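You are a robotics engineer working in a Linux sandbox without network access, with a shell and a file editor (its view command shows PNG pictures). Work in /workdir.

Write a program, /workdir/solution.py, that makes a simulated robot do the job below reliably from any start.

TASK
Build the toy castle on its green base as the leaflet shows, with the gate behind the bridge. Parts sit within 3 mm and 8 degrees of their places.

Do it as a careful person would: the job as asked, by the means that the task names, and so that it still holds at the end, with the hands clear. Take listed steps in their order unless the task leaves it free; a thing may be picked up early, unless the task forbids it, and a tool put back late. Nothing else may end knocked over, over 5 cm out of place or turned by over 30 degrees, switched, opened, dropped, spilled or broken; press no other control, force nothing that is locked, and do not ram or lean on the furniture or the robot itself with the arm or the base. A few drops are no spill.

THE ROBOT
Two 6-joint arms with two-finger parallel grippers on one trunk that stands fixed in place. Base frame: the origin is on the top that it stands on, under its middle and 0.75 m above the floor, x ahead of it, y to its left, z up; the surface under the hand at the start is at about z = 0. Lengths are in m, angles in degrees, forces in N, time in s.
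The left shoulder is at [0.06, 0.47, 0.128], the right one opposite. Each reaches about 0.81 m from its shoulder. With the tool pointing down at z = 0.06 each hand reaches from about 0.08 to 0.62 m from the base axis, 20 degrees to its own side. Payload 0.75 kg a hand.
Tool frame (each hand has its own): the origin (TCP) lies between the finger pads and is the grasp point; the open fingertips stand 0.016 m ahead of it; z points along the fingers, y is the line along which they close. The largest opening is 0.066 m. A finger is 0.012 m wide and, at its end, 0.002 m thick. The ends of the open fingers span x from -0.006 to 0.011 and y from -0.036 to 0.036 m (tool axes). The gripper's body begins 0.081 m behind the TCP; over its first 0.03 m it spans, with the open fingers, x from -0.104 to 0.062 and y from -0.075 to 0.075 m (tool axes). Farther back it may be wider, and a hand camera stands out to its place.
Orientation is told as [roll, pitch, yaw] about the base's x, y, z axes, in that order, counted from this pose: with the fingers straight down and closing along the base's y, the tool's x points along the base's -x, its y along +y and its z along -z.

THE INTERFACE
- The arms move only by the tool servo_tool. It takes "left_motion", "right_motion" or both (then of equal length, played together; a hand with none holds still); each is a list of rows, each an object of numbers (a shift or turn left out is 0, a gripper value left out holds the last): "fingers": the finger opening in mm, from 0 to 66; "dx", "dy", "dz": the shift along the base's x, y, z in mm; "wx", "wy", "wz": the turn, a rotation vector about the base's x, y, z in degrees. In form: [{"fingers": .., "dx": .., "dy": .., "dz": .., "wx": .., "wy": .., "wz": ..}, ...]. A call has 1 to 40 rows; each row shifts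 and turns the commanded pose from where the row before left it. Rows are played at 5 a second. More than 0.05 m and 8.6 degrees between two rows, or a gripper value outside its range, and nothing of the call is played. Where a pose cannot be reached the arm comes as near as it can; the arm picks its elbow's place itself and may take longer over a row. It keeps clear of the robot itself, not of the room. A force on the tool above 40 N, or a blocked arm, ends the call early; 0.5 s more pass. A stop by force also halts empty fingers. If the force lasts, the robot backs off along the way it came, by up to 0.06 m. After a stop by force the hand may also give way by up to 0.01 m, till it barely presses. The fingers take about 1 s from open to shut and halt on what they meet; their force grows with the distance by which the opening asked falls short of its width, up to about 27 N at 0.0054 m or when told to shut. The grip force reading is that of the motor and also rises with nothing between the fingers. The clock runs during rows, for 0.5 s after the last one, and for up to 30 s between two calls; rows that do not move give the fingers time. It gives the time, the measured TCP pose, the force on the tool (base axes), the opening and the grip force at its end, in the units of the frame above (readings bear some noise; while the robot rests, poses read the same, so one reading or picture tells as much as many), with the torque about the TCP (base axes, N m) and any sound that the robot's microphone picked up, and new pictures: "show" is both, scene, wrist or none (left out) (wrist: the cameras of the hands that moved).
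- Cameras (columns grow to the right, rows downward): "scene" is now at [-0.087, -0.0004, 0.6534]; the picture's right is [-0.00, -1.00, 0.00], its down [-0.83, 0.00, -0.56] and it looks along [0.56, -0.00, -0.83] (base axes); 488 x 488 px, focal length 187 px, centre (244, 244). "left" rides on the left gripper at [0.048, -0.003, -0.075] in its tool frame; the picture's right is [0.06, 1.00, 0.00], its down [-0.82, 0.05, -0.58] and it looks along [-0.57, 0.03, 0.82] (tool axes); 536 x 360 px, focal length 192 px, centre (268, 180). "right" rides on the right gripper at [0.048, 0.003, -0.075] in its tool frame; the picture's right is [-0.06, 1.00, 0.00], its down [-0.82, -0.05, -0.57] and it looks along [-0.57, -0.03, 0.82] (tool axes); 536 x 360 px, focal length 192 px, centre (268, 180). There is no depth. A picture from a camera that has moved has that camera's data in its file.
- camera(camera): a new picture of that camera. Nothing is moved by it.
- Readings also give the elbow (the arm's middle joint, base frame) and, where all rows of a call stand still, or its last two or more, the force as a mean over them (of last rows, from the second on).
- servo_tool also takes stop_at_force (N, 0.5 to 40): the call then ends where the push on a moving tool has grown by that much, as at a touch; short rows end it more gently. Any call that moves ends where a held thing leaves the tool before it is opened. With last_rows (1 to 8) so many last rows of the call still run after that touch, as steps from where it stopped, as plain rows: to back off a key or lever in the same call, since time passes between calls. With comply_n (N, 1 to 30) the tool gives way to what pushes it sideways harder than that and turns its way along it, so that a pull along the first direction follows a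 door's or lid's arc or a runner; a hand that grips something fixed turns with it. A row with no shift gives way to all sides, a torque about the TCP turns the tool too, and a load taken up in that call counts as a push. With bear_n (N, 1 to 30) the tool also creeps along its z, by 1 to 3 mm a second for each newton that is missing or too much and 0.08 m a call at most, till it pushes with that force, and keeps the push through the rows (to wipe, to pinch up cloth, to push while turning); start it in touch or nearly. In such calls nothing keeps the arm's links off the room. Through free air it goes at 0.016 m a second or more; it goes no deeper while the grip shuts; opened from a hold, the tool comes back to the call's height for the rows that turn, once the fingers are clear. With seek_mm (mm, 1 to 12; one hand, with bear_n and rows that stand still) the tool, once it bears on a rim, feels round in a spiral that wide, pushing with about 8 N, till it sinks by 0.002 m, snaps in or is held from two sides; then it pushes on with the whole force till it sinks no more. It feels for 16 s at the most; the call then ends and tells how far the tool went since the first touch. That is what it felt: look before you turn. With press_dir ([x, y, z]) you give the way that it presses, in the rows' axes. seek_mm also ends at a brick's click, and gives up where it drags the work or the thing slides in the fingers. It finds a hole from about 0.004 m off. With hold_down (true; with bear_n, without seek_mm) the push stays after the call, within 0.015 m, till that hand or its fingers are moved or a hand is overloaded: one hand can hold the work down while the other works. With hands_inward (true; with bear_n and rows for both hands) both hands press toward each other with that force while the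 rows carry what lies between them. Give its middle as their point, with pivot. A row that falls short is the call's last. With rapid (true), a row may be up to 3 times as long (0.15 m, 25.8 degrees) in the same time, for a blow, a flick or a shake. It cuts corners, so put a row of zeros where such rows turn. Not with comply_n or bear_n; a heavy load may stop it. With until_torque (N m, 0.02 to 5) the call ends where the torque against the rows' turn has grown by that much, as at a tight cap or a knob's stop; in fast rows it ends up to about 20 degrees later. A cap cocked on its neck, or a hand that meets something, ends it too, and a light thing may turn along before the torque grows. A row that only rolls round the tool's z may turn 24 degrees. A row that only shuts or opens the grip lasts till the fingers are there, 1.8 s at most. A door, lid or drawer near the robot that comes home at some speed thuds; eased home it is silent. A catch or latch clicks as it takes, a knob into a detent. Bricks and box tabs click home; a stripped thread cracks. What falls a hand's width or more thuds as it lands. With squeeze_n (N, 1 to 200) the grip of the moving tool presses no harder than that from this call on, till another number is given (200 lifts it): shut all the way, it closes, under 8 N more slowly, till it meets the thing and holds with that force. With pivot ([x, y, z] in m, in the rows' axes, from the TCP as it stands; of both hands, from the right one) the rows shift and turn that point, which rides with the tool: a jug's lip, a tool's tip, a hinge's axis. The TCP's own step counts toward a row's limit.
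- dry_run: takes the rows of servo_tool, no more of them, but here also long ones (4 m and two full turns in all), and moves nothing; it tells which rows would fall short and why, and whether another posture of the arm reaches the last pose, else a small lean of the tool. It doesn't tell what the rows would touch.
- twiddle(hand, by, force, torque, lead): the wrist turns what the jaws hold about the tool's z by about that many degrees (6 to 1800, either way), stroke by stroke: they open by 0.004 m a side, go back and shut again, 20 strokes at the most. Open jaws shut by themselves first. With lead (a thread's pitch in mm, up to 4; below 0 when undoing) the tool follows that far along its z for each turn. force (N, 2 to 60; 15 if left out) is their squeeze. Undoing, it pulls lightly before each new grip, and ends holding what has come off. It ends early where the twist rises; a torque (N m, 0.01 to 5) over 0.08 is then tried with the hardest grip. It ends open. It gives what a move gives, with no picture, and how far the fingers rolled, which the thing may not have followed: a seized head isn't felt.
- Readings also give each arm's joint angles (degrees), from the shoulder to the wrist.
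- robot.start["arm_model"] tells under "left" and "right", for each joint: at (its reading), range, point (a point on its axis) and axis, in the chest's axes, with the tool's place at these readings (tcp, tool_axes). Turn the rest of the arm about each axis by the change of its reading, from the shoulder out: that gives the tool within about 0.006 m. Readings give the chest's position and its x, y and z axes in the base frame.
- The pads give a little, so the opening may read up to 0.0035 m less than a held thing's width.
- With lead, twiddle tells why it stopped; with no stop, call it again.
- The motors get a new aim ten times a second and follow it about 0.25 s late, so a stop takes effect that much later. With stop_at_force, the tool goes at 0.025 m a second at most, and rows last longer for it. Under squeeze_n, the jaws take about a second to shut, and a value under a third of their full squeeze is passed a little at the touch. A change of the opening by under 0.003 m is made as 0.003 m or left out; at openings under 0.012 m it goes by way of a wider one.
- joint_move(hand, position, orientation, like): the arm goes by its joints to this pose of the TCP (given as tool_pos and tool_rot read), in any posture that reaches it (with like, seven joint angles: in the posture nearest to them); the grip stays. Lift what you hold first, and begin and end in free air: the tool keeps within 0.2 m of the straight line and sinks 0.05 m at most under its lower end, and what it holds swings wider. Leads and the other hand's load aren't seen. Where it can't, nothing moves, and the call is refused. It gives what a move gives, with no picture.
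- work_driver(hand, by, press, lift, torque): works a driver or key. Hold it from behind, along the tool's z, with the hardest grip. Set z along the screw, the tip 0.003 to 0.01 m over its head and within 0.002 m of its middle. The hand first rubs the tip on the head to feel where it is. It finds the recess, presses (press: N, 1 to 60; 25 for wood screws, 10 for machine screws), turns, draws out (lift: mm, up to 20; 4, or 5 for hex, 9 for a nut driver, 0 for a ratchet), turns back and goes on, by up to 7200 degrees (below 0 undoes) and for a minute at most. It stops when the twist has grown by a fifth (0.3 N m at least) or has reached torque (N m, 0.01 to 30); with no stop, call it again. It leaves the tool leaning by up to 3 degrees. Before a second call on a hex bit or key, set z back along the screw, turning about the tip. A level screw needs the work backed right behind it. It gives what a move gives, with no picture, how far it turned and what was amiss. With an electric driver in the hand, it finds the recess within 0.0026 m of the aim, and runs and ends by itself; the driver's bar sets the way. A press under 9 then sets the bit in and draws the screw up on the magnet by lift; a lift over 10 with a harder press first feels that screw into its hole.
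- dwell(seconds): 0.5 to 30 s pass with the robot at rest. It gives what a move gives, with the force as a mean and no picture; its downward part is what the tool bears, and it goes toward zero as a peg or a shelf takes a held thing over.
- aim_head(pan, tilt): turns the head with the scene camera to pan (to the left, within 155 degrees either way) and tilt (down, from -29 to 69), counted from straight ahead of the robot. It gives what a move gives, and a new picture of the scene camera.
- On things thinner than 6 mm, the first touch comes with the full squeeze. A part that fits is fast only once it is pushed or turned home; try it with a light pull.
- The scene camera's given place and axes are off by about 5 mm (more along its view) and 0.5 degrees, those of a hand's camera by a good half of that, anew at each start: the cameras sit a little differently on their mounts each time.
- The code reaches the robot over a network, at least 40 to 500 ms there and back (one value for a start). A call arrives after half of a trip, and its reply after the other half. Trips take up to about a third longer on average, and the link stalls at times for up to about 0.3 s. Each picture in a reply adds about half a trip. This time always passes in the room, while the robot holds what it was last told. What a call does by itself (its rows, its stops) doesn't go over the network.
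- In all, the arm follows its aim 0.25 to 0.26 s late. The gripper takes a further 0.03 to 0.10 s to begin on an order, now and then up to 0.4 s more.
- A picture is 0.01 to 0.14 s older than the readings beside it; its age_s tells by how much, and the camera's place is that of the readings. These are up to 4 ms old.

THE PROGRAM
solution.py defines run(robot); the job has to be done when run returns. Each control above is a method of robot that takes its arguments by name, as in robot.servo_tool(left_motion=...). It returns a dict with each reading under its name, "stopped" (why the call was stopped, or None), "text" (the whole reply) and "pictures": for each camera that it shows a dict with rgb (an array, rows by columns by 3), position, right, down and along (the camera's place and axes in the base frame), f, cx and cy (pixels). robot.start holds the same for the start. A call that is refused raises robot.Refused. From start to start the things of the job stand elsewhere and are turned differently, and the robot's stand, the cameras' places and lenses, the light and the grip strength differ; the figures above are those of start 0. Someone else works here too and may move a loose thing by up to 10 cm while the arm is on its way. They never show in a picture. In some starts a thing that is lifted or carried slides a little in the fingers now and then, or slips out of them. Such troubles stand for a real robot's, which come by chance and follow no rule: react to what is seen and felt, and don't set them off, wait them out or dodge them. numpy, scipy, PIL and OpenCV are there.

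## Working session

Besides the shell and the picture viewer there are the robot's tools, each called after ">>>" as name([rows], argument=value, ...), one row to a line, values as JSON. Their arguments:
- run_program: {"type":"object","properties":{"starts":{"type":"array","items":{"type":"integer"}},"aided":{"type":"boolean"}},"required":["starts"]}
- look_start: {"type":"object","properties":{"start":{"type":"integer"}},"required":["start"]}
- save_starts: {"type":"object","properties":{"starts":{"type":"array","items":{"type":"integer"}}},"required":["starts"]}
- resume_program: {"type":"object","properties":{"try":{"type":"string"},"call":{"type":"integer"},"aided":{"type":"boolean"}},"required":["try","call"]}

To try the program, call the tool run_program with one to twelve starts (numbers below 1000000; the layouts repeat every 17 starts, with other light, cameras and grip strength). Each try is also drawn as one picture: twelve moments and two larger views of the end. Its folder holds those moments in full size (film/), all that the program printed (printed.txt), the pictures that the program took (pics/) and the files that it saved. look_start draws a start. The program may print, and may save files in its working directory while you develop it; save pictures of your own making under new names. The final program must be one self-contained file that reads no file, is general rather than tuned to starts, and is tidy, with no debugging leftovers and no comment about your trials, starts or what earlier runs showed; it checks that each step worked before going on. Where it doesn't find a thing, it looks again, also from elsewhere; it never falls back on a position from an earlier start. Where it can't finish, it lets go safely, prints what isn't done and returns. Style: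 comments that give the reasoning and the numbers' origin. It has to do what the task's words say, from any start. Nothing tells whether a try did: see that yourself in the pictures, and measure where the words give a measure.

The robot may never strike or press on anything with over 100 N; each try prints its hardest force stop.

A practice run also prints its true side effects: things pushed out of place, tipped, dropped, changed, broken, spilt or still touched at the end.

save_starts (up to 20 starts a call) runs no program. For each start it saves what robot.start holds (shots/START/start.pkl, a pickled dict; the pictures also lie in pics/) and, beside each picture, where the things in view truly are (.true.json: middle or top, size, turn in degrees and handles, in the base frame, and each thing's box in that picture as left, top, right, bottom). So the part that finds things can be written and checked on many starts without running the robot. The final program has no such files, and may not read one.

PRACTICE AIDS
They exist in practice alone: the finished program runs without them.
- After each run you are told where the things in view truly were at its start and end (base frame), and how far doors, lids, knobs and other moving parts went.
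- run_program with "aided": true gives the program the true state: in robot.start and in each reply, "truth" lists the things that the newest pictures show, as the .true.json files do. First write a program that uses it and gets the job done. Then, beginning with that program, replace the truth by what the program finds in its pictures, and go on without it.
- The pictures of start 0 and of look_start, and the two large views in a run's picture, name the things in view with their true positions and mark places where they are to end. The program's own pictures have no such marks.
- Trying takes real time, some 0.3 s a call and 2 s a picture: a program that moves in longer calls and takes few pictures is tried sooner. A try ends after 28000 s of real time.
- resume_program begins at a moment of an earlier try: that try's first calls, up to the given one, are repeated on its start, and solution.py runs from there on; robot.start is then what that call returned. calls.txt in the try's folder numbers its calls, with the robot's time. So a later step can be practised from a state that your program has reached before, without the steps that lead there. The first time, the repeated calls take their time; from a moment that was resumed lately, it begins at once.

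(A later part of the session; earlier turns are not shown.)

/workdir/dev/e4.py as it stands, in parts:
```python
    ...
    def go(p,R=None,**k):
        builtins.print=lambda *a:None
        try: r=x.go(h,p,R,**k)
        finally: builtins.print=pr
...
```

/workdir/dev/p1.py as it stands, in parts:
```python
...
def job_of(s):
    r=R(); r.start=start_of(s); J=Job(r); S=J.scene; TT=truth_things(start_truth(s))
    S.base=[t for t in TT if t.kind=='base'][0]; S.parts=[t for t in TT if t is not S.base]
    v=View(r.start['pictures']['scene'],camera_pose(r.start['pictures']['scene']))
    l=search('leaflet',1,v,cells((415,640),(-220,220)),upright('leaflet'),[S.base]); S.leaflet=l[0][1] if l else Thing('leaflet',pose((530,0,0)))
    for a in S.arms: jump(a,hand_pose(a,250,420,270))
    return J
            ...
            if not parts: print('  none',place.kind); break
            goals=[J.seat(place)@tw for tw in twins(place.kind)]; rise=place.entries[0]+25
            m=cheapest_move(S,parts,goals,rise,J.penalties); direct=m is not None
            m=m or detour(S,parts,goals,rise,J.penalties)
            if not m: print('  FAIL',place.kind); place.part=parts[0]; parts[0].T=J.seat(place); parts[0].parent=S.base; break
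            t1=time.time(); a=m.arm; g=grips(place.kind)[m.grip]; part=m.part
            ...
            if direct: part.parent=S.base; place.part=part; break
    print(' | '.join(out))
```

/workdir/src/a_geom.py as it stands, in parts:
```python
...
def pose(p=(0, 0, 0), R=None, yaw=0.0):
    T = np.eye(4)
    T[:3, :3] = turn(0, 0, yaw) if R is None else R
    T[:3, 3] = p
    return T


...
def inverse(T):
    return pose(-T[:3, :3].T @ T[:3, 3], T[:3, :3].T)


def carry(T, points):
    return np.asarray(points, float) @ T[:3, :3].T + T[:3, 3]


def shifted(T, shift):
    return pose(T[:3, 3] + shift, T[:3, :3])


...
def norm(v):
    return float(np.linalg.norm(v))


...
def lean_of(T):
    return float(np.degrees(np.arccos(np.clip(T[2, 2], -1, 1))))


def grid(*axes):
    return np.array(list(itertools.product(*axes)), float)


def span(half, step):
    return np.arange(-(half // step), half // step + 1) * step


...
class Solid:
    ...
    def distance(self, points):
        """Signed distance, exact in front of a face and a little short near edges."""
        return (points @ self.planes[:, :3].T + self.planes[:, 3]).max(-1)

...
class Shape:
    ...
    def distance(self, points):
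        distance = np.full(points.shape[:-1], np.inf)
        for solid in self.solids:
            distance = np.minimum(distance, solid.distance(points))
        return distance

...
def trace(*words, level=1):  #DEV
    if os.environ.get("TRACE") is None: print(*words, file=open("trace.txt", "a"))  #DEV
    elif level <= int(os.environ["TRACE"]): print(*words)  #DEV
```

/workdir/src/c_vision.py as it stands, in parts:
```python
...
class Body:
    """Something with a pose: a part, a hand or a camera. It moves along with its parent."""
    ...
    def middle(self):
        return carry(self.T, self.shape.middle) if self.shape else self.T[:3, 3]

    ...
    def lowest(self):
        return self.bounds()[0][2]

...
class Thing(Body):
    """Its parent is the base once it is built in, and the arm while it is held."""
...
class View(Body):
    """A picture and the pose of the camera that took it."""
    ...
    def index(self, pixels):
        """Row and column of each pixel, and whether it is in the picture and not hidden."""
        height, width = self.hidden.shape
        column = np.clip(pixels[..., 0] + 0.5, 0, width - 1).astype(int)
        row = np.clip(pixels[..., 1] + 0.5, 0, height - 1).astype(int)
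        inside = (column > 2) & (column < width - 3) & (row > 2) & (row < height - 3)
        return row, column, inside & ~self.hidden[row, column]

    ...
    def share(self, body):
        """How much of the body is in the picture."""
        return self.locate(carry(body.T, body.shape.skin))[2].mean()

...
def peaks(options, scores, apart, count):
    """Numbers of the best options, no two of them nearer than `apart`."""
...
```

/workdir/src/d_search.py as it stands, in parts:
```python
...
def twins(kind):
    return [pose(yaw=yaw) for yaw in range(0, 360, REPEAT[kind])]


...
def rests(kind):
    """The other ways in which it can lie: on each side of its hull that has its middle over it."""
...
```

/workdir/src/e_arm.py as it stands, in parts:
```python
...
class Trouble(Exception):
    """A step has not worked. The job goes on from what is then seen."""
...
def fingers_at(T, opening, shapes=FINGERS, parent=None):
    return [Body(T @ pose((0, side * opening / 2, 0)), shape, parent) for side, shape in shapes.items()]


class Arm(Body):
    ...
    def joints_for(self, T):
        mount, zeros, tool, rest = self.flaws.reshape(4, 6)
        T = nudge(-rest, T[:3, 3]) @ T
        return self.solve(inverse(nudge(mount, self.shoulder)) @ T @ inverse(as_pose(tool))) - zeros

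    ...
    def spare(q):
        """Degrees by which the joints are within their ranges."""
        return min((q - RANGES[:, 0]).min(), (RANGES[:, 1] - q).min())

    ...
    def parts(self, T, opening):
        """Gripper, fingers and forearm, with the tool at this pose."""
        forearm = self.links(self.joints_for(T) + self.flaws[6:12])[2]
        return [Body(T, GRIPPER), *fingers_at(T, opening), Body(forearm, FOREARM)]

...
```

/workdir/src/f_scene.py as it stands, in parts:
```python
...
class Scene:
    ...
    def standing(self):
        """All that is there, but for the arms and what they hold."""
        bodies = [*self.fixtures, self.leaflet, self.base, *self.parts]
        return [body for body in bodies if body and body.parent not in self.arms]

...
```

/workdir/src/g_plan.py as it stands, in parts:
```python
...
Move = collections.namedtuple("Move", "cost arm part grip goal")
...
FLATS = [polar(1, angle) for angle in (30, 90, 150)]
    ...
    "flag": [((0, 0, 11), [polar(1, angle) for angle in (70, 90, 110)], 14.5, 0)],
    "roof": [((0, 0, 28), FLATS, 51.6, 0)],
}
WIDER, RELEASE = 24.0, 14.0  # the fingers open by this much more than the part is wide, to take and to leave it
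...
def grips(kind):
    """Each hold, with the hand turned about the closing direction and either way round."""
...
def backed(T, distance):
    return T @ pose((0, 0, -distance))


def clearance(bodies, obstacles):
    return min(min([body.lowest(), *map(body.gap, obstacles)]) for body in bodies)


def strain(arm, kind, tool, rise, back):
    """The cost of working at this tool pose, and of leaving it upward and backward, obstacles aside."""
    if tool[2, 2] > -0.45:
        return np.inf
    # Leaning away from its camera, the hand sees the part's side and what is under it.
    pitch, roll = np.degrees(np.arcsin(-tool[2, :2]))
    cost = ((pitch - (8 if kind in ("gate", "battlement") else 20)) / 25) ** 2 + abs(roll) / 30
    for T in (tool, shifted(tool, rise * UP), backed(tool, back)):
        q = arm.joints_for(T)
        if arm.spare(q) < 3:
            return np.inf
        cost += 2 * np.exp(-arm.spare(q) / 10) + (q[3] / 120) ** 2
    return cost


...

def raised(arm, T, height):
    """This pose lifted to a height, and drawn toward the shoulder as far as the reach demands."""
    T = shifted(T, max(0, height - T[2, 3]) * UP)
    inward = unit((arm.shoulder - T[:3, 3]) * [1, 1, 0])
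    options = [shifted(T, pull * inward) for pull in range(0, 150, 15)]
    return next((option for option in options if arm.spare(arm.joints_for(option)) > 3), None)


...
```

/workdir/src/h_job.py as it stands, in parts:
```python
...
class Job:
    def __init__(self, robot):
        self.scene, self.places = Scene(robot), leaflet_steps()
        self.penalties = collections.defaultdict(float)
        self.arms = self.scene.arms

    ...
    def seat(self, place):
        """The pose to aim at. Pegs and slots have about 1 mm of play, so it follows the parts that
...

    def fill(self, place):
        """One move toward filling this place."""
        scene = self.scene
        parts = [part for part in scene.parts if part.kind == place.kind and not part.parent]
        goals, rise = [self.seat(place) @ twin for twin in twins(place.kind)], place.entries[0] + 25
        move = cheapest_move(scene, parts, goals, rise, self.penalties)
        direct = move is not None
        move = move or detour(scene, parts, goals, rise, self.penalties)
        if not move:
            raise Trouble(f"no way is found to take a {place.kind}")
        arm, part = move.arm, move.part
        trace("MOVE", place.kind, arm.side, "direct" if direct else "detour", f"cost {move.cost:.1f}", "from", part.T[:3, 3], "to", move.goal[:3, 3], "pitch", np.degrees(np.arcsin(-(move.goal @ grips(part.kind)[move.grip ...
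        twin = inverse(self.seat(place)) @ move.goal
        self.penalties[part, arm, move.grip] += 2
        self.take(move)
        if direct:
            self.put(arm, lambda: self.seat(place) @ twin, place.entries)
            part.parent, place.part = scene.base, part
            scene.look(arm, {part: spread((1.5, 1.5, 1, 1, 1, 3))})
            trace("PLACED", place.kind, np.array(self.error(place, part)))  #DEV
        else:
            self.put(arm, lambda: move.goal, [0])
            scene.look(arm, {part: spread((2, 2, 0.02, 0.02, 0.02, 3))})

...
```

```bash
cd /workdir; python - <<'E'
s=open('src/g_plan.py').read()
a=s.index("def strain("); b=s.index("def raised(")
s=s[:a]+'''class Stand:
    """A pose at which a part is taken or left, and what each arm and grip costs there. The hand
    comes and goes backward along its fingers, and upward by `rise` with the part."""

    def __init__(self, scene, part, T, rise=30.0, wider=WIDER):
        self.part, self.T, self.rise, self.wider = part, T, rise, wider
        self.obstacles = [body for body in scene.standing() if body is not part]
        self.strain, self.crowding = functools.cache(self.strain), functools.cache(self.crowding)

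    def strain(self, arm, k):
        grip = grips(self.part.kind)[k]
        tool = self.T @ grip.T
        if tool[2, 2] > -0.45:
            return np.inf
        # Leaning away from its camera, the hand sees the part's side and what is under it.
        pitch, roll = np.degrees(np.arcsin(-tool[2, :2]))
        cost = ((pitch - (8 if self.part.kind in ("gate", "battlement") else 20)) / 25) ** 2 + abs(roll) / 30
        for T in (tool, shifted(tool, self.rise * UP), backed(tool, grip.back)):
            q = arm.joints_for(T)
            if arm.spare(q) < 3:
                return np.inf
            cost += 2 * np.exp(-arm.spare(q) / 10) + (q[3] / 120) ** 2
        return cost

    def crowding(self, arm, k):
        grip = grips(self.part.kind)[k]
        tool, least = self.T @ grip.T, np.inf
        for T in (tool, *(backed(tool, share * grip.back) for share in (0.5, 1)),
                  *(shifted(tool, share * self.rise * UP) for share in (0.5, 1))):
            bodies = arm.parts(T, min(grip.width + self.wider, WIDEST))
            # Only the fingertips may come as near as 3 mm to the table.
            least = min(least, clearance(bodies, self.obstacles), bodies[0].lowest() - 4)
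            if least < 3:
                return np.inf
        return 4 * max(0, 1 - least / 14) ** 2


class Planner:
    def __init__(self, scene):
        self.scene = scene
        self.tried = collections.Counter()  # a grip that has failed on a part costs more next time

    def move(self, start, ends):
        """The best way from one stand to any of some others in one go. Clearances take long to
        check, so that is left out for moves that cannot be the best any more."""
        part, options = start.part, []
        upright = max(lean_of(start.T), lean_of(ends[0].T)) < 20
        for arm, (k, grip) in itertools.product(self.scene.arms, enumerate(grips(part.kind))):
            if part.parent in (None, arm) and not (upright and grip.cost >= 5) and start.strain(arm, k) < np.inf:
                cost = grip.cost + 2 * self.tried[part, arm, k] + start.strain(arm, k)
                options += [(cost + end.strain(arm, k), arm, k, end) for end in ends]
        best = Move(np.inf, None, part, None, None)
        for cost, arm, k, end in sorted(options, key=lambda option: option[0]):
            if cost >= best.cost:
                break
            if cost + end.crowding(arm, k) < best.cost and cost + end.crowding(arm, k) + start.crowding(arm, k) < best.cost:
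                best = Move(cost + end.crowding(arm, k) + start.crowding(arm, k), arm, part, k, end.T)
        return best

    def free_stands(self, part, postures):
        """Poses on the table with room for the part and a hand, spot by spot, the nearest first."""
        others = [body for body in self.scene.standing() if body is not part]
        spots = grid(np.arange(110, 471, 20), span(440, 20), [0])
        room = np.full(len(spots), 70.0)
        for body, height in itertools.product(others, (5, 45)):
            room = np.minimum(room, body.shape.distance(carry(inverse(body.T), spots + height * UP)))
        merits = np.where(room > 40, 4 * room - np.linalg.norm(spots - part.middle(), axis=1), -np.inf)
        for spot in spots[peaks(spots, merits, 50, 60)]:
            poses = [pose(spot, yaw=yaw) @ posture for posture in postures
                     for yaw in range(0, REPEAT[part.kind] if lean_of(posture) < 1 else 360, 20)]
            yield [Stand(self.scene, part, T) for T in poses if min(map(Body(T, part.shape).gap, others)) > 20]

    def detour(self, start, ends):
        """Where no one move will do: set the part down so that one will, or nearer to upright."""
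        part, needed = start.part, turns_needed(start.part.kind, start.T)
        postures = [np.eye(4)] if needed < 2 else [T for T in rests(part.kind) if turns_needed(part.kind, T) < 2]
        best, finds = Move(np.inf, None, part, None, None), 0
        for stands in self.free_stands(part, postures):
            for stand in stands:
                move = self.move(start, [stand])
                if move.cost < best.cost and not needed:
                    move = move._replace(cost=move.cost + self.move(stand, ends).cost)
                best = min(best, move, key=lambda move: move.cost)
            finds += best.cost < np.inf
            if best.cost < 2 + finds + 6 * bool(needed):  # the longer the search, the less choosy
                break
        return best


def turns_needed(kind, T):
    """How often a part must be set down before it stands: a grip must suit both ways of lying."""
    def suit(T):
        return {k for k, grip in enumerate(grips(kind)) if (T @ grip.T)[2, 2] < -0.45
                and clearance([Body(T @ grip.T, GRIPPER), *fingers_at(T @ grip.T, WIDEST)], ()) > 3}

    return 0 if lean_of(T) < 20 else 1 if suit(T) & suit(np.eye(4)) else 2


'''+s[b:]
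s=s.replace('''"roof": [((0, 0, 28), FLATS, 51.6, 0)],''','''"roof": [((0, 0, 30), FLATS, 50.3, 0), ((0, 0, 42), FLATS, 42.2, 0), ((0, 0, 54), FLATS, 34.2, 1)],''')
open('src/g_plan.py','w').write(s)

s=open('src/h_job.py').read()
s=s.replace("        self.penalties = collections.defaultdict(float)\n","        self.planner = Planner(self.scene)\n")
a=s.index("    def fill(self"); b=s.index("        arm, part = move.arm, move.part\n        trace(\"MOVE\"")
s=s[:a]+'''    def choose(self, place):
        """The next move toward filling this place, and whether it ends there. Like parts are
        shared out among the places that are left so that all of them come easiest."""
        scene, planner = self.scene, self.planner
        places = [other for other in self.places if other.kind == place.kind and not other.part]
        starts = [Stand(scene, part, part.T) for part in scene.parts if part.kind == place.kind and not part.parent]
        ends = [[Stand(scene, starts[0].part, self.seat(other) @ twin, other.entries[0] + 25, RELEASE)
                 for twin in twins(place.kind)] for other in places]
        moves = [[planner.move(start, stands) for stands in ends] for start in starts]
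        costs = [[min(move.cost, 15) if lean_of(start.T) < 20 else 15 for move in row] for start, row in zip(starts, moves)]
        shares = itertools.permutations(range(len(starts)))
        first = min(shares, key=lambda share: sum(costs[n][m] for m, n in enumerate(share[:len(places)])))[0]
        if costs[first][0] < 15:
            return moves[first][0], True
        return planner.detour(starts[first], ends[0]), False

    def fill(self, place):
        """One move toward filling this place."""
        scene = self.scene
        move, direct = self.choose(place)
        if move.cost == np.inf:
            raise Trouble(f"no way is found to take a {place.kind}")
'''+s[b:]
s=s.replace("self.penalties[part, arm, move.grip] += 2","self.planner.tried[part, arm, move.grip] += 1")
open('src/h_job.py','w').write(s)
s=open('dev/p1.py').read()
a=s.index("            goals=[J.seat"); b=s.index("            if not m: print")
s=s[:a]+"            m,direct=J.choose(place); rise=place.entries[0]+25\n"+s[b:]
s=s.replace("if not m: print","if m.cost==np.inf: print")
s=s.replace("    v=View(r.start['pictures']['scene']","    if len(S.parts)<15: S.parts.append(Thing('flag',pose((490,290,0),yaw=-90)))\n    v=View(r.start['pictures']['scene']")
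s=s.replace("print(' | '.join(out))","print(' | '.join(o for o in out if '~' in o or o[:4]=='roof' or float(o.split()[1][1:])>3.5))")
open('dev/p1.py','w').write(s)
E
export OMP_NUM_THREADS=1; (python dev/p1.py 0 1 2 3 4 5 6 7 8 > tmp/p1a.txt 2>&1 &) ; python dev/p1.py 9 10 11 12 13 14 15 16 > tmp/p1b.txt 2>&1; sleep 25; cat tmp/p1a.txt tmp/p1b.txt
```

```text
START 0 cover [('tower', [128.0, 287.0], 1), ('flag', [490.0, 290.0], 1)]
batt~/r c2.9 p7 n19,24 z81 t1.9,0.1 | roof/r c1.7 p22 n14,26 z312 t1.0,0.2 | roof/r c1.3 p22 n30,23 z225 t0.4,0.2 | roof/r c0.2 p22 n16,22 z225 t0.2,0.1
START 1 cover [('roof', [448.0, -309.0], 1)]
batt~/r c5.9 p30 n19,31 z127 t9.5,0.1 | roof/r c1.4 p22 n18,26 z294 t0.6,0.2 | roof/r c1.4 p22 n25,17 z225 t0.4,0.2 | roof/r c0.2 p15 n20,23 z237 t0.2,0.1
START 2 cover [('flag', [490.0, 290.0], 1)]
batt~/r c4.3 p-7 n17,23 z80 t1.5,0.1 | turr/l c5.2 p45 n20,33 z234 t1.0,0.2 | roof/r c4.2 p22 n18,37 z300 t0.5,0.2 | roof~/r c3.3 p15 n19,7 z86 t1.8,0.1 | roof/l c3.0 p22 n30,19 z312 t0.4,0.2 | roof/r c0.2 p22 n18,19 z225 t0.2,0.1
START 3 cover []
batt~/r c7.9 p-30 n25,34 z161 t9.5,0.2 | roof/r c1.8 p22 n19,38 z312 t0.7,0.2 | roof/r c1.3 p22 n20,21 z225 t0.5,0.2 | roof/r c0.2 p15 n17,19 z213 t0.2,0.1
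START 4 cover [('battlement', [114.0, -302.0], 1)]
batt~/r c5.0 p-0 n20,19 z101 t1.3,0.1 | batt/l c4.2 p30 n25,18 z160 t0.0,0.2 | roof/r c1.6 p22 n15,25 z297 t0.7,0.2 | roof/r c1.2 p22 n29,21 z225 t0.5,0.2 | roof/r c0.2 p15 n16,18 z213 t0.2,0.1
START 5 cover [('roof', [436.0, -295.0], 1)]
batt~/r c2.9 p-0 n19,22 z82 t2.0,0.1 | roof/r c2.5 p22 n19,37 z312 t0.6,0.2 | roof/r c2.7 p22 n23,19 z225 t0.4,0.2 | roof/r c0.2 p15 n16,23 z225 t0.2,0.1
START 6 cover [('battlement', [99.0, -241.0], 1), ('flag', [490.0, 290.0], 1)]
batt~/r c4.0 p-7 n20,23 z90 t1.8,0.1 | turr/l c3.9 p38 n22,20 z137 t1.0,0.2 | roof~/r c1.5 p15 n14,9 z86 t2.0,0.1 | roof/l c1.2 p22 n25,19 z245 t0.6,0.2 | roof~/r c2.9 p15 n11,25 z185 t3.9,0.1 | roof/l c2.4 p22 n25,21 z312 t0.4,0.2 | roof/r c0.2 p22 n14,20 z225 t0.2,0.1
START 7 cover []
batt~/r c5.3 p7 n19,21 z90 t1.7,0.1 | batt/l c4.2 p30 n25,16 z159 t0.0,0.2 | turr/l c4.1 p38 n19,36 z235 t0.9,0.2 | roof/r c2.7 p22 n16,29 z312 t0.6,0.2 | roof/r c2.3 p22 n21,25 z225 t0.4,0.2 | roof/r c0.3 p15 n16,24 z225 t0.2,0.1
START 8 cover []
batt~/r c5.6 p22 n18,30 z111 t4.4,0.2 | batt/l c3.9 p30 n24,22 z164 t0.0,0.2 | roof/r c1.5 p22 n16,27 z312 t0.6,0.2 | roof/r c1.4 p22 n22,22 z225 t0.4,0.2 | roof/r c0.3 p15 n19,20 z225 t0.2,0.1
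START 9 cover [('tower', [122.0, 276.0], 1)]
batt~/r c9.8 p45 n21,38 z149 t13.7,0.2 | roof/r c2.0 p22 n16,29 z312 t1.0,0.2 | roof/r c1.4 p22 n24,21 z225 t0.4,0.2 | roof/r c0.3 p15 n19,23 z225 t0.2,0.1
START 10 cover []
batt~/r c2.6 p7 n18,22 z81 t1.4,0.1 | brid/r c4.4 p22 n23,43 z230 t0.1,0.3 | roof/r c1.8 p22 n18,27 z297 t0.6,0.2 | roof/r c1.1 p22 n31,23 z225 t0.4,0.2 | roof/r c0.3 p15 n14,14 z225 t0.2,0.1
START 11 cover []
batt~/r c3.5 p15 n20,24 z109 t2.1,0.1 | roof/r c4.1 p22 n14,30 z300 t0.6,0.2 | roof/r c4.5 p22 n18,28 z275 t0.4,0.2 | roof/r c0.2 p22 n19,20 z225 t0.3,0.2
START 12 cover [('flag', [490.0, 290.0], 1)]
batt~/r c2.4 p7 n21,21 z135 t1.9,0.2 | roof/r c1.7 p22 n14,26 z312 t0.6,0.2 | roof/r c1.3 p22 n21,20 z225 t0.4,0.2 | roof/r c0.2 p15 n13,19 z225 t0.2,0.1
START 13 cover [('battlement', [119.0, -296.0], 1)]
towe~/l c2.8 p-0 n26,14 z95 t1.1,0.1 | batt~/r c2.9 p7 n21,24 z91 t1.6,0.1 | turr/l c3.7 p38 n20,33 z160 t1.0,0.2 | roof~/r c3.0 p15 n16,8 z87 t1.6,0.1 | roof/l c2.6 p22 n28,23 z294 t0.6,0.2 | roof~/r c2.6 p15 n12,28 z188 t3.9,0.1 | roof/l c2.2 p22 n28,16 z287 t0.4,0.2 | roof/r c0.2 p22 n15,23 z237 t0.3,0.2
START 14 cover [('tower', [140.0, 136.0], 1), ('battlement', [97.0, -224.0], 1), ('flag', [490.0, 290.0], 1)]
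batt~/r c5.0 p-15 n21,29 z136 t4.7,0.2 | turr/l c3.9 p38 n18,36 z235 t0.9,0.2 | roof/r c2.6 p22 n18,28 z294 t0.6,0.2 | roof/r c2.9 p22 n18,22 z225 t0.4,0.2 | roof/r c0.2 p22 n20,21 z225 t0.2,0.1
START 15 cover []
batt~/r c4.8 p7 n22,18 z82 t2.0,0.1 | batt/l c4.2 p30 n25,17 z160 t0.0,0.2 | roof/r c2.2 p22 n19,36 z294 t0.6,0.2 | roof/r c2.0 p22 n16,20 z225 t0.4,0.2 | roof/r c0.2 p15 n18,20 z225 t0.2,0.1
START 16 cover []
batt~/r c3.9 p22 n25,44 z160 t5.1,0.2 | roof/r c1.9 p22 n15,26 z295 t0.6,0.2 | roof/r c1.4 p22 n30,22 z225 t0.5,0.2 | roof/r c0.3 p15 n15,16 z225 t0.2,0.1
```

```bash
cd /workdir; ls -la . src dev; wc -l src/*.py
```

```text
.:
total 68
drwxr-xr-x 10 agent agent 4096 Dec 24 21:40 .
drwxr-xr-x 22 root  root  4096 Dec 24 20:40 ..
drwxr-xr-x  2 agent agent 4096 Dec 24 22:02 dev
-rw-r--r--  1 agent agent 1647 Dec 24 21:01 ld.py
-rw-r--r--  1 agent agent  760 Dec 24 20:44 mont.py
drwxr-xr-x  3 agent agent 4096 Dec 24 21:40 old
drwxr-xr-x  2 agent agent 4096 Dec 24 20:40 pics
drwxr-xr-x  8 agent agent 4096 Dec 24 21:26 runs
drwxr-xr-x 19 agent agent 4096 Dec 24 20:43 shots
-rw-r--r--  1 agent agent  805 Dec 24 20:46 show.py
-rw-r--r--  1 agent agent 4202 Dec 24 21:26 solution.py
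drwxr-xr-x  2 agent agent 4096 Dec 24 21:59 src
drwxr-xr-x  3 agent agent 4096 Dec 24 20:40 start0
-rw-r--r--  1 agent agent  584 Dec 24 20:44 tab.py
drwxr-xr-x  2 agent agent 4096 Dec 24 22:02 tmp

dev:
total 104
drwxr-xr-x  2 agent agent 4096 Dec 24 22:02 .
drwxr-xr-x 10 agent agent 4096 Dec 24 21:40 ..
-rw-r--r--  1 agent agent 5159 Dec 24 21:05 cal.py
-rw-r--r--  1 agent agent 2195 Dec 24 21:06 cal_finger.py
-rw-r--r--  1 agent agent 1789 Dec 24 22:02 carve.py
-rw-r--r--  1 agent agent 1790 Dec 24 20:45 e1.py
-rw-r--r--  1 agent agent 3625 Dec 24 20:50 e2.py
-rw-r--r--  1 agent agent 2800 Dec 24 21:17 e3.py
-rw-r--r--  1 agent agent 1202 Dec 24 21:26 e4.py
-rw-r--r--  1 agent agent 1829 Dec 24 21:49 off.py
-rw-r--r--  1 agent agent 2850 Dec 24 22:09 p1.py
-rw-r--r--  1 agent agent 8648 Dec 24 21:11 pm.py
-rw-r--r--  1 agent agent 1507 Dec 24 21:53 s1.py
-rw-r--r--  1 agent agent 1842 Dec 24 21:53 s2.py
-rw-r--r--  1 agent agent  946 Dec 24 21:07 t1.py
-rw-r--r--  1 agent agent 2181 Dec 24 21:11 t2.py
-rw-r--r--  1 agent agent 1107 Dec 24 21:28 t3.py
-rw-r--r--  1 agent agent 1809 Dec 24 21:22 t4.py
-rw-r--r--  1 agent agent  918 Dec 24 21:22 t5.py
-rw-r--r--  1 agent agent 2120 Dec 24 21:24 t6.py
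-rw-r--r--  1 agent agent 2121 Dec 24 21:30 t7.py
-rw-r--r--  1 agent agent 1673 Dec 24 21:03 tri.py
-rw-r--r--  1 agent agent 3000 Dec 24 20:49 xlib.py

src:
total 100
drwxr-xr-x  2 agent agent  4096 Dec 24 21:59 .
drwxr-xr-x 10 agent agent  4096 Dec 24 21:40 ..
-rw-r--r--  1 agent agent  7742 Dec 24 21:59 a_geom.py
-rw-r--r--  1 agent agent  7613 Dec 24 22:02 b_shapes.py
-rw-r--r--  1 agent agent 17242 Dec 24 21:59 c_vision.py
-rw-r--r--  1 agent agent  5909 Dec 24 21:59 d_search.py
-rw-r--r--  1 agent agent 11637 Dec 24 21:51 e_arm.py
-rw-r--r--  1 agent agent  8483 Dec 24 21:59 f_scene.py
-rw-r--r--  1 agent agent 10993 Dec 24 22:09 g_plan.py
-rw-r--r--  1 agent agent 11077 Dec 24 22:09 h_job.py
  203 src/a_geom.py
  149 src/b_shapes.py
  317 src/c_vision.py
  117 src/d_search.py
  226 src/e_arm.py
  161 src/f_scene.py
  206 src/g_plan.py
  230 src/h_job.py
 1609 total
```

```bash
cd /workdir; cat src/a_geom.py src/b_shapes.py
```

```text
import collections
import functools
import itertools

import cv2
import numpy as np
from scipy.linalg import block_diag
from scipy.spatial import ConvexHull, cKDTree
from scipy.spatial.transform import Rotation

# ---------------------------------------------------------------------------------------------
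# Poses. Lengths are in mm and angles in degrees throughout; a pose is a 4 x 4 matrix.
# ---------------------------------------------------------------------------------------------

UP = np.array([0.0, 0.0, 1.0])


def turn(*rotvec):
    """Rotation matrix of a rotation vector."""
    return cv2.Rodrigues(np.radians(np.array(rotvec, float).reshape(3)))[0]


def rotvec(R):
    return np.degrees(Rotation.from_matrix(R[:3, :3]).as_rotvec())


def pose(p=(0, 0, 0), R=None, yaw=0.0):
    T = np.eye(4)
    T[:3, :3] = turn(0, 0, yaw) if R is None else R
    T[:3, 3] = p
    return T


def as_pose(six):
    return pose(six[:3], turn(six[3:]))


def inverse(T):
    return pose(-T[:3, :3].T @ T[:3, 3], T[:3, :3].T)


def carry(T, points):
    return np.asarray(points, float) @ T[:3, :3].T + T[:3, 3]


def shifted(T, shift):
    return pose(T[:3, 3] + shift, T[:3, :3])


def nudge(step, pivot):
    """The motion that turns by step[3:] about the pivot and then shifts by step[:3]."""
    R = turn(step[3:])
    return pose(pivot + step[:3] - R @ pivot, R)


def offset(A, B):
    """Shift and turn that lead from pose A to pose B, as six numbers."""
    return np.r_[B[:3, 3] - A[:3, 3], rotvec(B[:3, :3] @ A[:3, :3].T)]


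def between(A, B, share):
    return nudge(share * offset(A, B), A[:3, 3]) @ A


def norm(v):
    return float(np.linalg.norm(v))


def unit(v):
    return v / np.maximum(np.linalg.norm(v, axis=-1, keepdims=True), 1e-9)


def yaw_of(T):
    return float(np.degrees(np.arctan2(T[1, 0], T[0, 0])))


def lean_of(T):
    return float(np.degrees(np.arccos(np.clip(T[2, 2], -1, 1))))


def grid(*axes):
    return np.array(list(itertools.product(*axes)), float)


def span(half, step):
    return np.arange(-(half // step), half // step + 1) * step


# ---------------------------------------------------------------------------------------------
# Shapes: unions of convex solids, with points along their edges to look for in the pictures.
# ---------------------------------------------------------------------------------------------

class Solid:
    """Convex hull of some corners. Edges bent by less than `smooth` only show as its outline."""

    def __init__(self, corners, smooth=0.0):
        self.corners, self.smooth = np.asarray(corners, float), smooth
        planes = []
        for plane in ConvexHull(self.corners).equations:
            if not any(np.allclose(plane, known, atol=1e-5) for known in planes):
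                planes.append(plane)
        self.planes = np.array(planes)
        self.middle = (self.corners.min(0) + self.corners.max(0)) / 2
        self.radius = np.linalg.norm(self.corners - self.middle, axis=1).max()

    def distance(self, points):
        """Signed distance, exact in front of a face and a little short near edges."""
        return (points @ self.planes[:, :3].T + self.planes[:, 3]).max(-1)

    def edges(self):
        on = np.abs(self.corners @ self.planes[:, :3].T + self.planes[:, 3]) < 1e-4
        for i, j in itertools.combinations(range(len(self.corners)), 2):
            faces = np.flatnonzero(on[i] & on[j])
            if len(faces) == 2:
                left, right = self.planes[faces, :3]
                soft = left @ right > np.cos(np.radians(self.smooth))
                yield self.corners[i], self.corners[j], left, right, soft


class Shape:
    """Solids plus painted lines (start, end, normal of the face that bears them)."""

    def __init__(self, solids, lines=(), spacing=2.0):
        self.solids = solids
        lines = np.array(lines, float).reshape(-1, 3, 3)
        self.corners = np.vstack([s.corners for s in solids] or list(lines[:, :2]))
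        self.middle = (self.corners.min(0) + self.corners.max(0)) / 2
        self.radius = np.linalg.norm(self.corners - self.middle, axis=1).max()
        edges = [edge for solid in solids for edge in solid.edges()]
        edges += [(a, b, n, n, False) for a, b, n in lines]
        rows = []
        for k, (a, b, left, right, soft) in enumerate(edges):
            count = max(1, round(norm(b - a) / spacing))
            for share in (np.arange(count) + 0.5) / count:
                rows.append([*(a + share * (b - a)), *(b - a) / count, *left, *right, soft, k])
        rows = np.array(rows)
        # Probe a small circle round each point. Where solids meet flush, or the point is buried,
        # there is no edge to see; elsewhere the free probes tell the way out of the material.
        along = unit(rows[:, 3:6])
        angles = np.radians(np.arange(24) * 15 + 4)[:, None, None]
        circle = np.cos(angles) * rows[:, 6:9] + np.sin(angles) * np.cross(along, rows[:, 6:9])
        free = self.distance(rows[:, :3] + 0.1 * circle) > 0
        painted = (rows[:, 6:9] == rows[:, 9:12]).all(1)
        real = (free.sum(0) > 1) & ((free.sum(0) != 12) | painted)
        rows = rows[real]
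        self.points, self.steps = rows[:, :3], rows[:, 3:6]
        self.left, self.right = rows[:, 6:9], rows[:, 9:12]
        self.soft, self.edge = rows[:, 12] > 0, rows[:, 13].astype(int)
        self.out = unit((circle * free[..., None]).sum(0) + 1e-3 * circle[0])[real]
        # A thinner set of points for clearances, and some inside for the colour and the balance.
        skin = np.vstack([self.corners, self.points])
        self.skin = skin[np.unique(skin // 4, axis=0, return_index=True)[1]]
        cloud = np.random.default_rng(0).uniform(self.corners.min(0), self.corners.max(0), (4000, 3))
        self.inside = cloud[self.distance(cloud) < 0]

    def distance(self, points):
        distance = np.full(points.shape[:-1], np.inf)
        for solid in self.solids:
            distance = np.minimum(distance, solid.distance(points))
        return distance

    def blocks(self, eye, rays):
        """Which of the lines from the eye to eye + ray meet the shape."""
        blocked = np.zeros(len(rays), bool)
        ways = unit(rays)
        for solid in self.solids:
            to = solid.middle - eye
            near = np.flatnonzero(to @ to - np.maximum(ways @ to, 0) ** 2 < solid.radius ** 2)
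            if near.size:
                rate = rays[near] @ solid.planes[:, :3].T
                rate[rate == 0] = 1e-12
                t = -(solid.planes[:, :3] @ eye + solid.planes[:, 3]) / rate
                blocked[near] |= np.where(rate < 0, t, 0).max(1) < np.where(rate > 0, t, 1).min(1, initial=1)
        return blocked


def rings(levels, sides, at=(0, 0)):
    """Corners of regular polygons given as (z, width); the first corner points along x."""
    angles = np.arange(sides) * 2 * np.pi / sides
    stretch = 1 / np.cos(np.pi / 6) if sides == 6 else 1.0  # hexagons are measured across flats
    return [(at[0] + stretch * width / 2 * np.cos(a), at[1] + stretch * width / 2 * np.sin(a), z)
            for z, width in levels for a in angles]


def hexagon(*levels, at=(0, 0)):
    return Solid(rings(levels, 6, at))


def cylinder(*levels, at=(0, 0)):
    return Solid(rings(levels, 16, at), 30)


def box(xs, ys, zs):
    return Solid(grid(xs, ys, zs))


def polyline(points, normal):
    return [(a, b, normal) for a, b in zip(points[:-1], points[1:])]
import os, time, pickle  #DEV
np.set_printoptions(precision=2, suppress=True, linewidth=170)  #DEV
def trace(*words, level=1):  #DEV
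    if os.environ.get("TRACE") is None: print(*words, file=open("trace.txt", "a"))  #DEV
    elif level <= int(os.environ["TRACE"]): print(*words)  #DEV
from a_geom import *  #DEV


# ---------------------------------------------------------------------------------------------
# The kit, measured from close pictures to about 0.3 mm. Each part stands on z = 0 of its frame.
# ---------------------------------------------------------------------------------------------

PLATE, STUD_CIRCLE, PINS = 12.0, 85.0, (-65.0, -95.0)
TOWER_SHOULDER, TURRET_CAP, KEEP_CAP = 61.8, 45.0, 127.9


def polar(radius, angle, z=0.0):
    return turn(0, 0, angle) @ [radius, 0, z]


def loop(points, normal):
    return polyline([*points, points[0]], normal)


def mouth(width, sides=6):
    return loop(rings([(0, width)], sides), -UP)


def windows(radius, half, sill, spring):
    arch = [(half * np.cos(a), spring + half * np.sin(a)) for a in np.radians(np.arange(0, 181, 45))]
    return [line for R in (turn(0, 0, a) for a in range(30, 360, 60))
            for line in loop([R @ [radius, y, z] for y, z in [(half, sill), *arch, (-half, sill)]], R[:, 0])]


def base_shape():
    """x points to the rear stud; sand, moat and path are painted on."""
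    plate = [turn(0, 0, a) @ [half, side * (half * np.tan(np.pi / 6) - 4), z]
             for z, half in ((0, 125.6), (PLATE - 0.6, 125.6), (PLATE, 125.0))
             for a in range(0, 360, 60) for side in (-1, 1)]
    solids = [Solid(plate, 35), hexagon((PLATE, 26.6), (23.9, 26.6), (26.2, 23))]
    solids += [hexagon((PLATE, 44.6), (21.85, 44.6), (24.1, 40.8), at=polar(STUD_CIRCLE, a))
               for a in (0, 120, 240)]
    solids += [cylinder((PLATE, 5.7), (20.5, 5.7), (22, 3.4), at=(x, 0)) for x in PINS]
    lines = loop([polar(STUD_CIRCLE, a, PLATE) for a in (0, 120, 240)], UP)
    lines += [((x, -y, PLATE), (x, y, PLATE), UP) for x, y in ((-61.3, 70), (-94.3, 80))]
    lines += polyline([(x, y, PLATE) for x, y in ((-123, 20.3), (-97.7, 20.3), (-97.7, -20.3), (-123, -20.3))], UP)
    return Shape(solids, lines)


def tower_shape():
    """x points between the two slots, which is toward the castle's middle."""
    solids = [hexagon((0, 52.1), (TOWER_SHOULDER, 52.1)),
              hexagon((TOWER_SHOULDER, 44.75), (67.8, 44.75), (70, 40.9))]
    solids += [Solid([turn(0, 0, a) @ [x, side * y, z] for x in (25.5, 32.8) for y in (6.7, 9.5) for z in (0, 55.3)])
               for a in (-30, 30) for side in (-1, 1)]
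    return Shape(solids, mouth(46.8))


def wall_shape(arch):
    thick = (-5.9, 5.9)
    solids = [box((x - 6, x + 6), thick, (50, 58)) for x in (-30.4, -10.15, 10.15, 30.4)]
    if not arch:
        return Shape(solids + [box((-47, 47), thick, (0, 50))])
    for side in (-1, 1):
        haunch = ((16.5, 23.8), (16.5, 50), (4.3, 50), (4.3, 35.8))
        solids += [box((side * 16.5, side * 47), thick, (0, 50)),
                   Solid([(side * x, y, z) for x, z in haunch for y in thick])]
    return Shape(solids + [box((-4.3, 4.3), thick, (35.8, 50))])


def bridge_shape():
    solids = [box((-28, 28), (-18.3, 18.3), (0, 5.2))]
    solids += [box((-28, 28), (side * 18.3, side * 21.8), (0, 17.3)) for side in (-1, 1)]
    return Shape(solids, [line for x in (-15, 15) for z, normal in ((5.2, UP), (0, -UP))
                          for line in loop(rings([(z, 7.7)], 12, (x, 0)), normal)])


def leaflet_shape():
    """A board that leans back by 30 degrees, with the rules between its panels."""
    R = turn(0, 30, 0)
    rules = [((-208, z), (208, z)) for z in (7, 97, 184, 270)] + [((y, 97), (y, 270)) for y in (-103, 0, 103)]
    return Shape([Solid(grid((0, 1), (-211, 211), (0, 302)) @ R.T)],
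                 [(R @ [0, *a], R @ [0, *b], -R[:, 0]) for a, b in rules], 5.0)


SHAPES = {
    "leaflet": leaflet_shape(),
    "base": base_shape(),
    "tower": tower_shape(),
    "gate": wall_shape(arch=True),
    "battlement": wall_shape(arch=False),
    "bridge": bridge_shape(),
    "keep": Shape([hexagon((0, 34.2), (118.9, 34.2)), hexagon((118.9, 40.2), (KEEP_CAP, 40.2)),
                   cylinder((KEEP_CAP, 6), (137, 6), (140, 3.4))],
                  windows(17.1, 2.25, 93.4, 108.5) + mouth(28.7)),
    "turret": Shape([hexagon((0, 52.2), (39.9, 52.2)), hexagon((39.9, 56.1), (TURRET_CAP, 56.1)),
                     cylinder((TURRET_CAP, 13.7), (67.8, 13.7), (69, 11.2))],
                    windows(26.1, 3.9, 9.9, 23.2) + mouth(46.8)),
    "flag": Shape([cylinder((0, 23.2), (3.2, 23.2)), cylinder((3.2, 14.5), (17.9, 14.5)),
                   cylinder((17.9, 4.75), (70, 4.75)),
                   Solid([(x, y, z) for x, z in ((1.5, 48), (1.5, 67.7), (30, 58.2)) for y in (-0.6, 0.6)])],
                  mouth(7.2, 12), 1.0),
    "roof": Shape([hexagon((0, 70.4), (99, 4))]),
}

# The smallest turn about its own axis that leaves each thing as it was.
REPEAT = {"leaflet": 360, "base": 360, "tower": 360, "gate": 180, "battlement": 180, "bridge": 180,
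          "keep": 60, "turret": 60, "flag": 360, "roof": 60}

# Colours against the bare table, as logarithms of brightness, red / green and green / blue: the
# middle and the spread. Seen like that, they hardly change with the light or the camera.
TINTS = {"leaflet": ((-0.3, 0, 0), (1, 0.3, 0.3)),
         "base": ((-0.7, -0.6, 0.55), (0.5, 0.25, 0.25)),
         "tower": ((-0.9, -0.06, -0.04), (0.5, 0.06, 0.06)),
         "gate": ((-0.55, 0.12, 0.3), (0.45, 0.08, 0.12)),
         "battlement": ((-0.8, -0.05, -0.04), (0.45, 0.06, 0.06)),
         "bridge": ((-1.3, 0.3, 0.26), (0.6, 0.13, 0.15)),
         "keep": ((-0.3, 0, 0.04), (0.45, 0.05, 0.05)),
         "turret": ((-0.3, 0.02, 0.17), (0.5, 0.06, 0.06)),
         "flag": ((-1.0, 0.85, 0.08), (0.6, 0.4, 0.2)),
         "roof": ((-1.45, 0.31, 0.06), (0.5, 0.12, 0.09))}


# ---------------------------------------------------------------------------------------------
# The robot. The fingers are given shut, in the tool's axes; each moves by half the opening.
# ---------------------------------------------------------------------------------------------

def finger_edges(side):
    """The edges that stand out against the table in the hand's own picture."""
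    ends = [((-1.8, 0.1, 16.3), (-22.1, 5.7, -40)), ((8.1, 0.1, 16.3), (-1.8, 0.1, 16.3)),
            ((8.1, 1.9, 16.3), (16.2, 19.5, -24.4)), ((24.4, 9, -43.1), (24.4, 22, -43.1))]
    return Shape([], [(*np.multiply(pair, [1, side, 1]), (1, 0, 0)) for pair in ends], 1.0)


def finger_shape(side):
    blade = [(x, y, 16.3) for x in (-1.8, 8.1) for y in (0.1, 1.9)]
    blade += [(-25, 6.5, -48), (21, 5, -38), (19, 25, -37), (-24, 26, -48)]
    return Shape([Solid(np.multiply(blade, [1, side, 1])),
                  box((-24, 24.6), (side * 5.6, side * 27), (-43, -56)),
                  box((-20, 19), (side * 6, side * 36), (-56, -81))], spacing=6.0)


FINGER_EDGES = {side: finger_edges(side) for side in (1, -1)}
FINGERS = {side: finger_shape(side) for side in (1, -1)}
TIP = np.array([3.0, 0.0, 15.0])  # the pads lean inward, so they bear at their very ends

# Within its stated bounds the gripper's body is a cross, as the other hand's camera shows: the
# fingers' rail, a camera on either side of it, and the wrist behind.
GRIPPER = Shape([box((-28, 26), (-76, 76), (-73, -112)), box((26, 64), (-17, 17), (-68, -125)),
                 box((-45, -28), (-32, 32), (-76, -112)), box((-106, -28), (-27, 27), (-88, -145)),
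                 box((-48, 48), (-42, 42), (-112, -235))], spacing=6.0)
FOREARM = Shape([box((-38, 38), (-38, 38), (0, -300))], spacing=10.0)
PEDESTAL = Shape([cylinder((0, 235), (22, 235)), cylinder((22, 150), (170, 150))], spacing=10.0)
CAMERA_POST = Shape([cylinder((0, 108), (25, 108)), cylinder((25, 70), (560, 70))], spacing=10.0)
```

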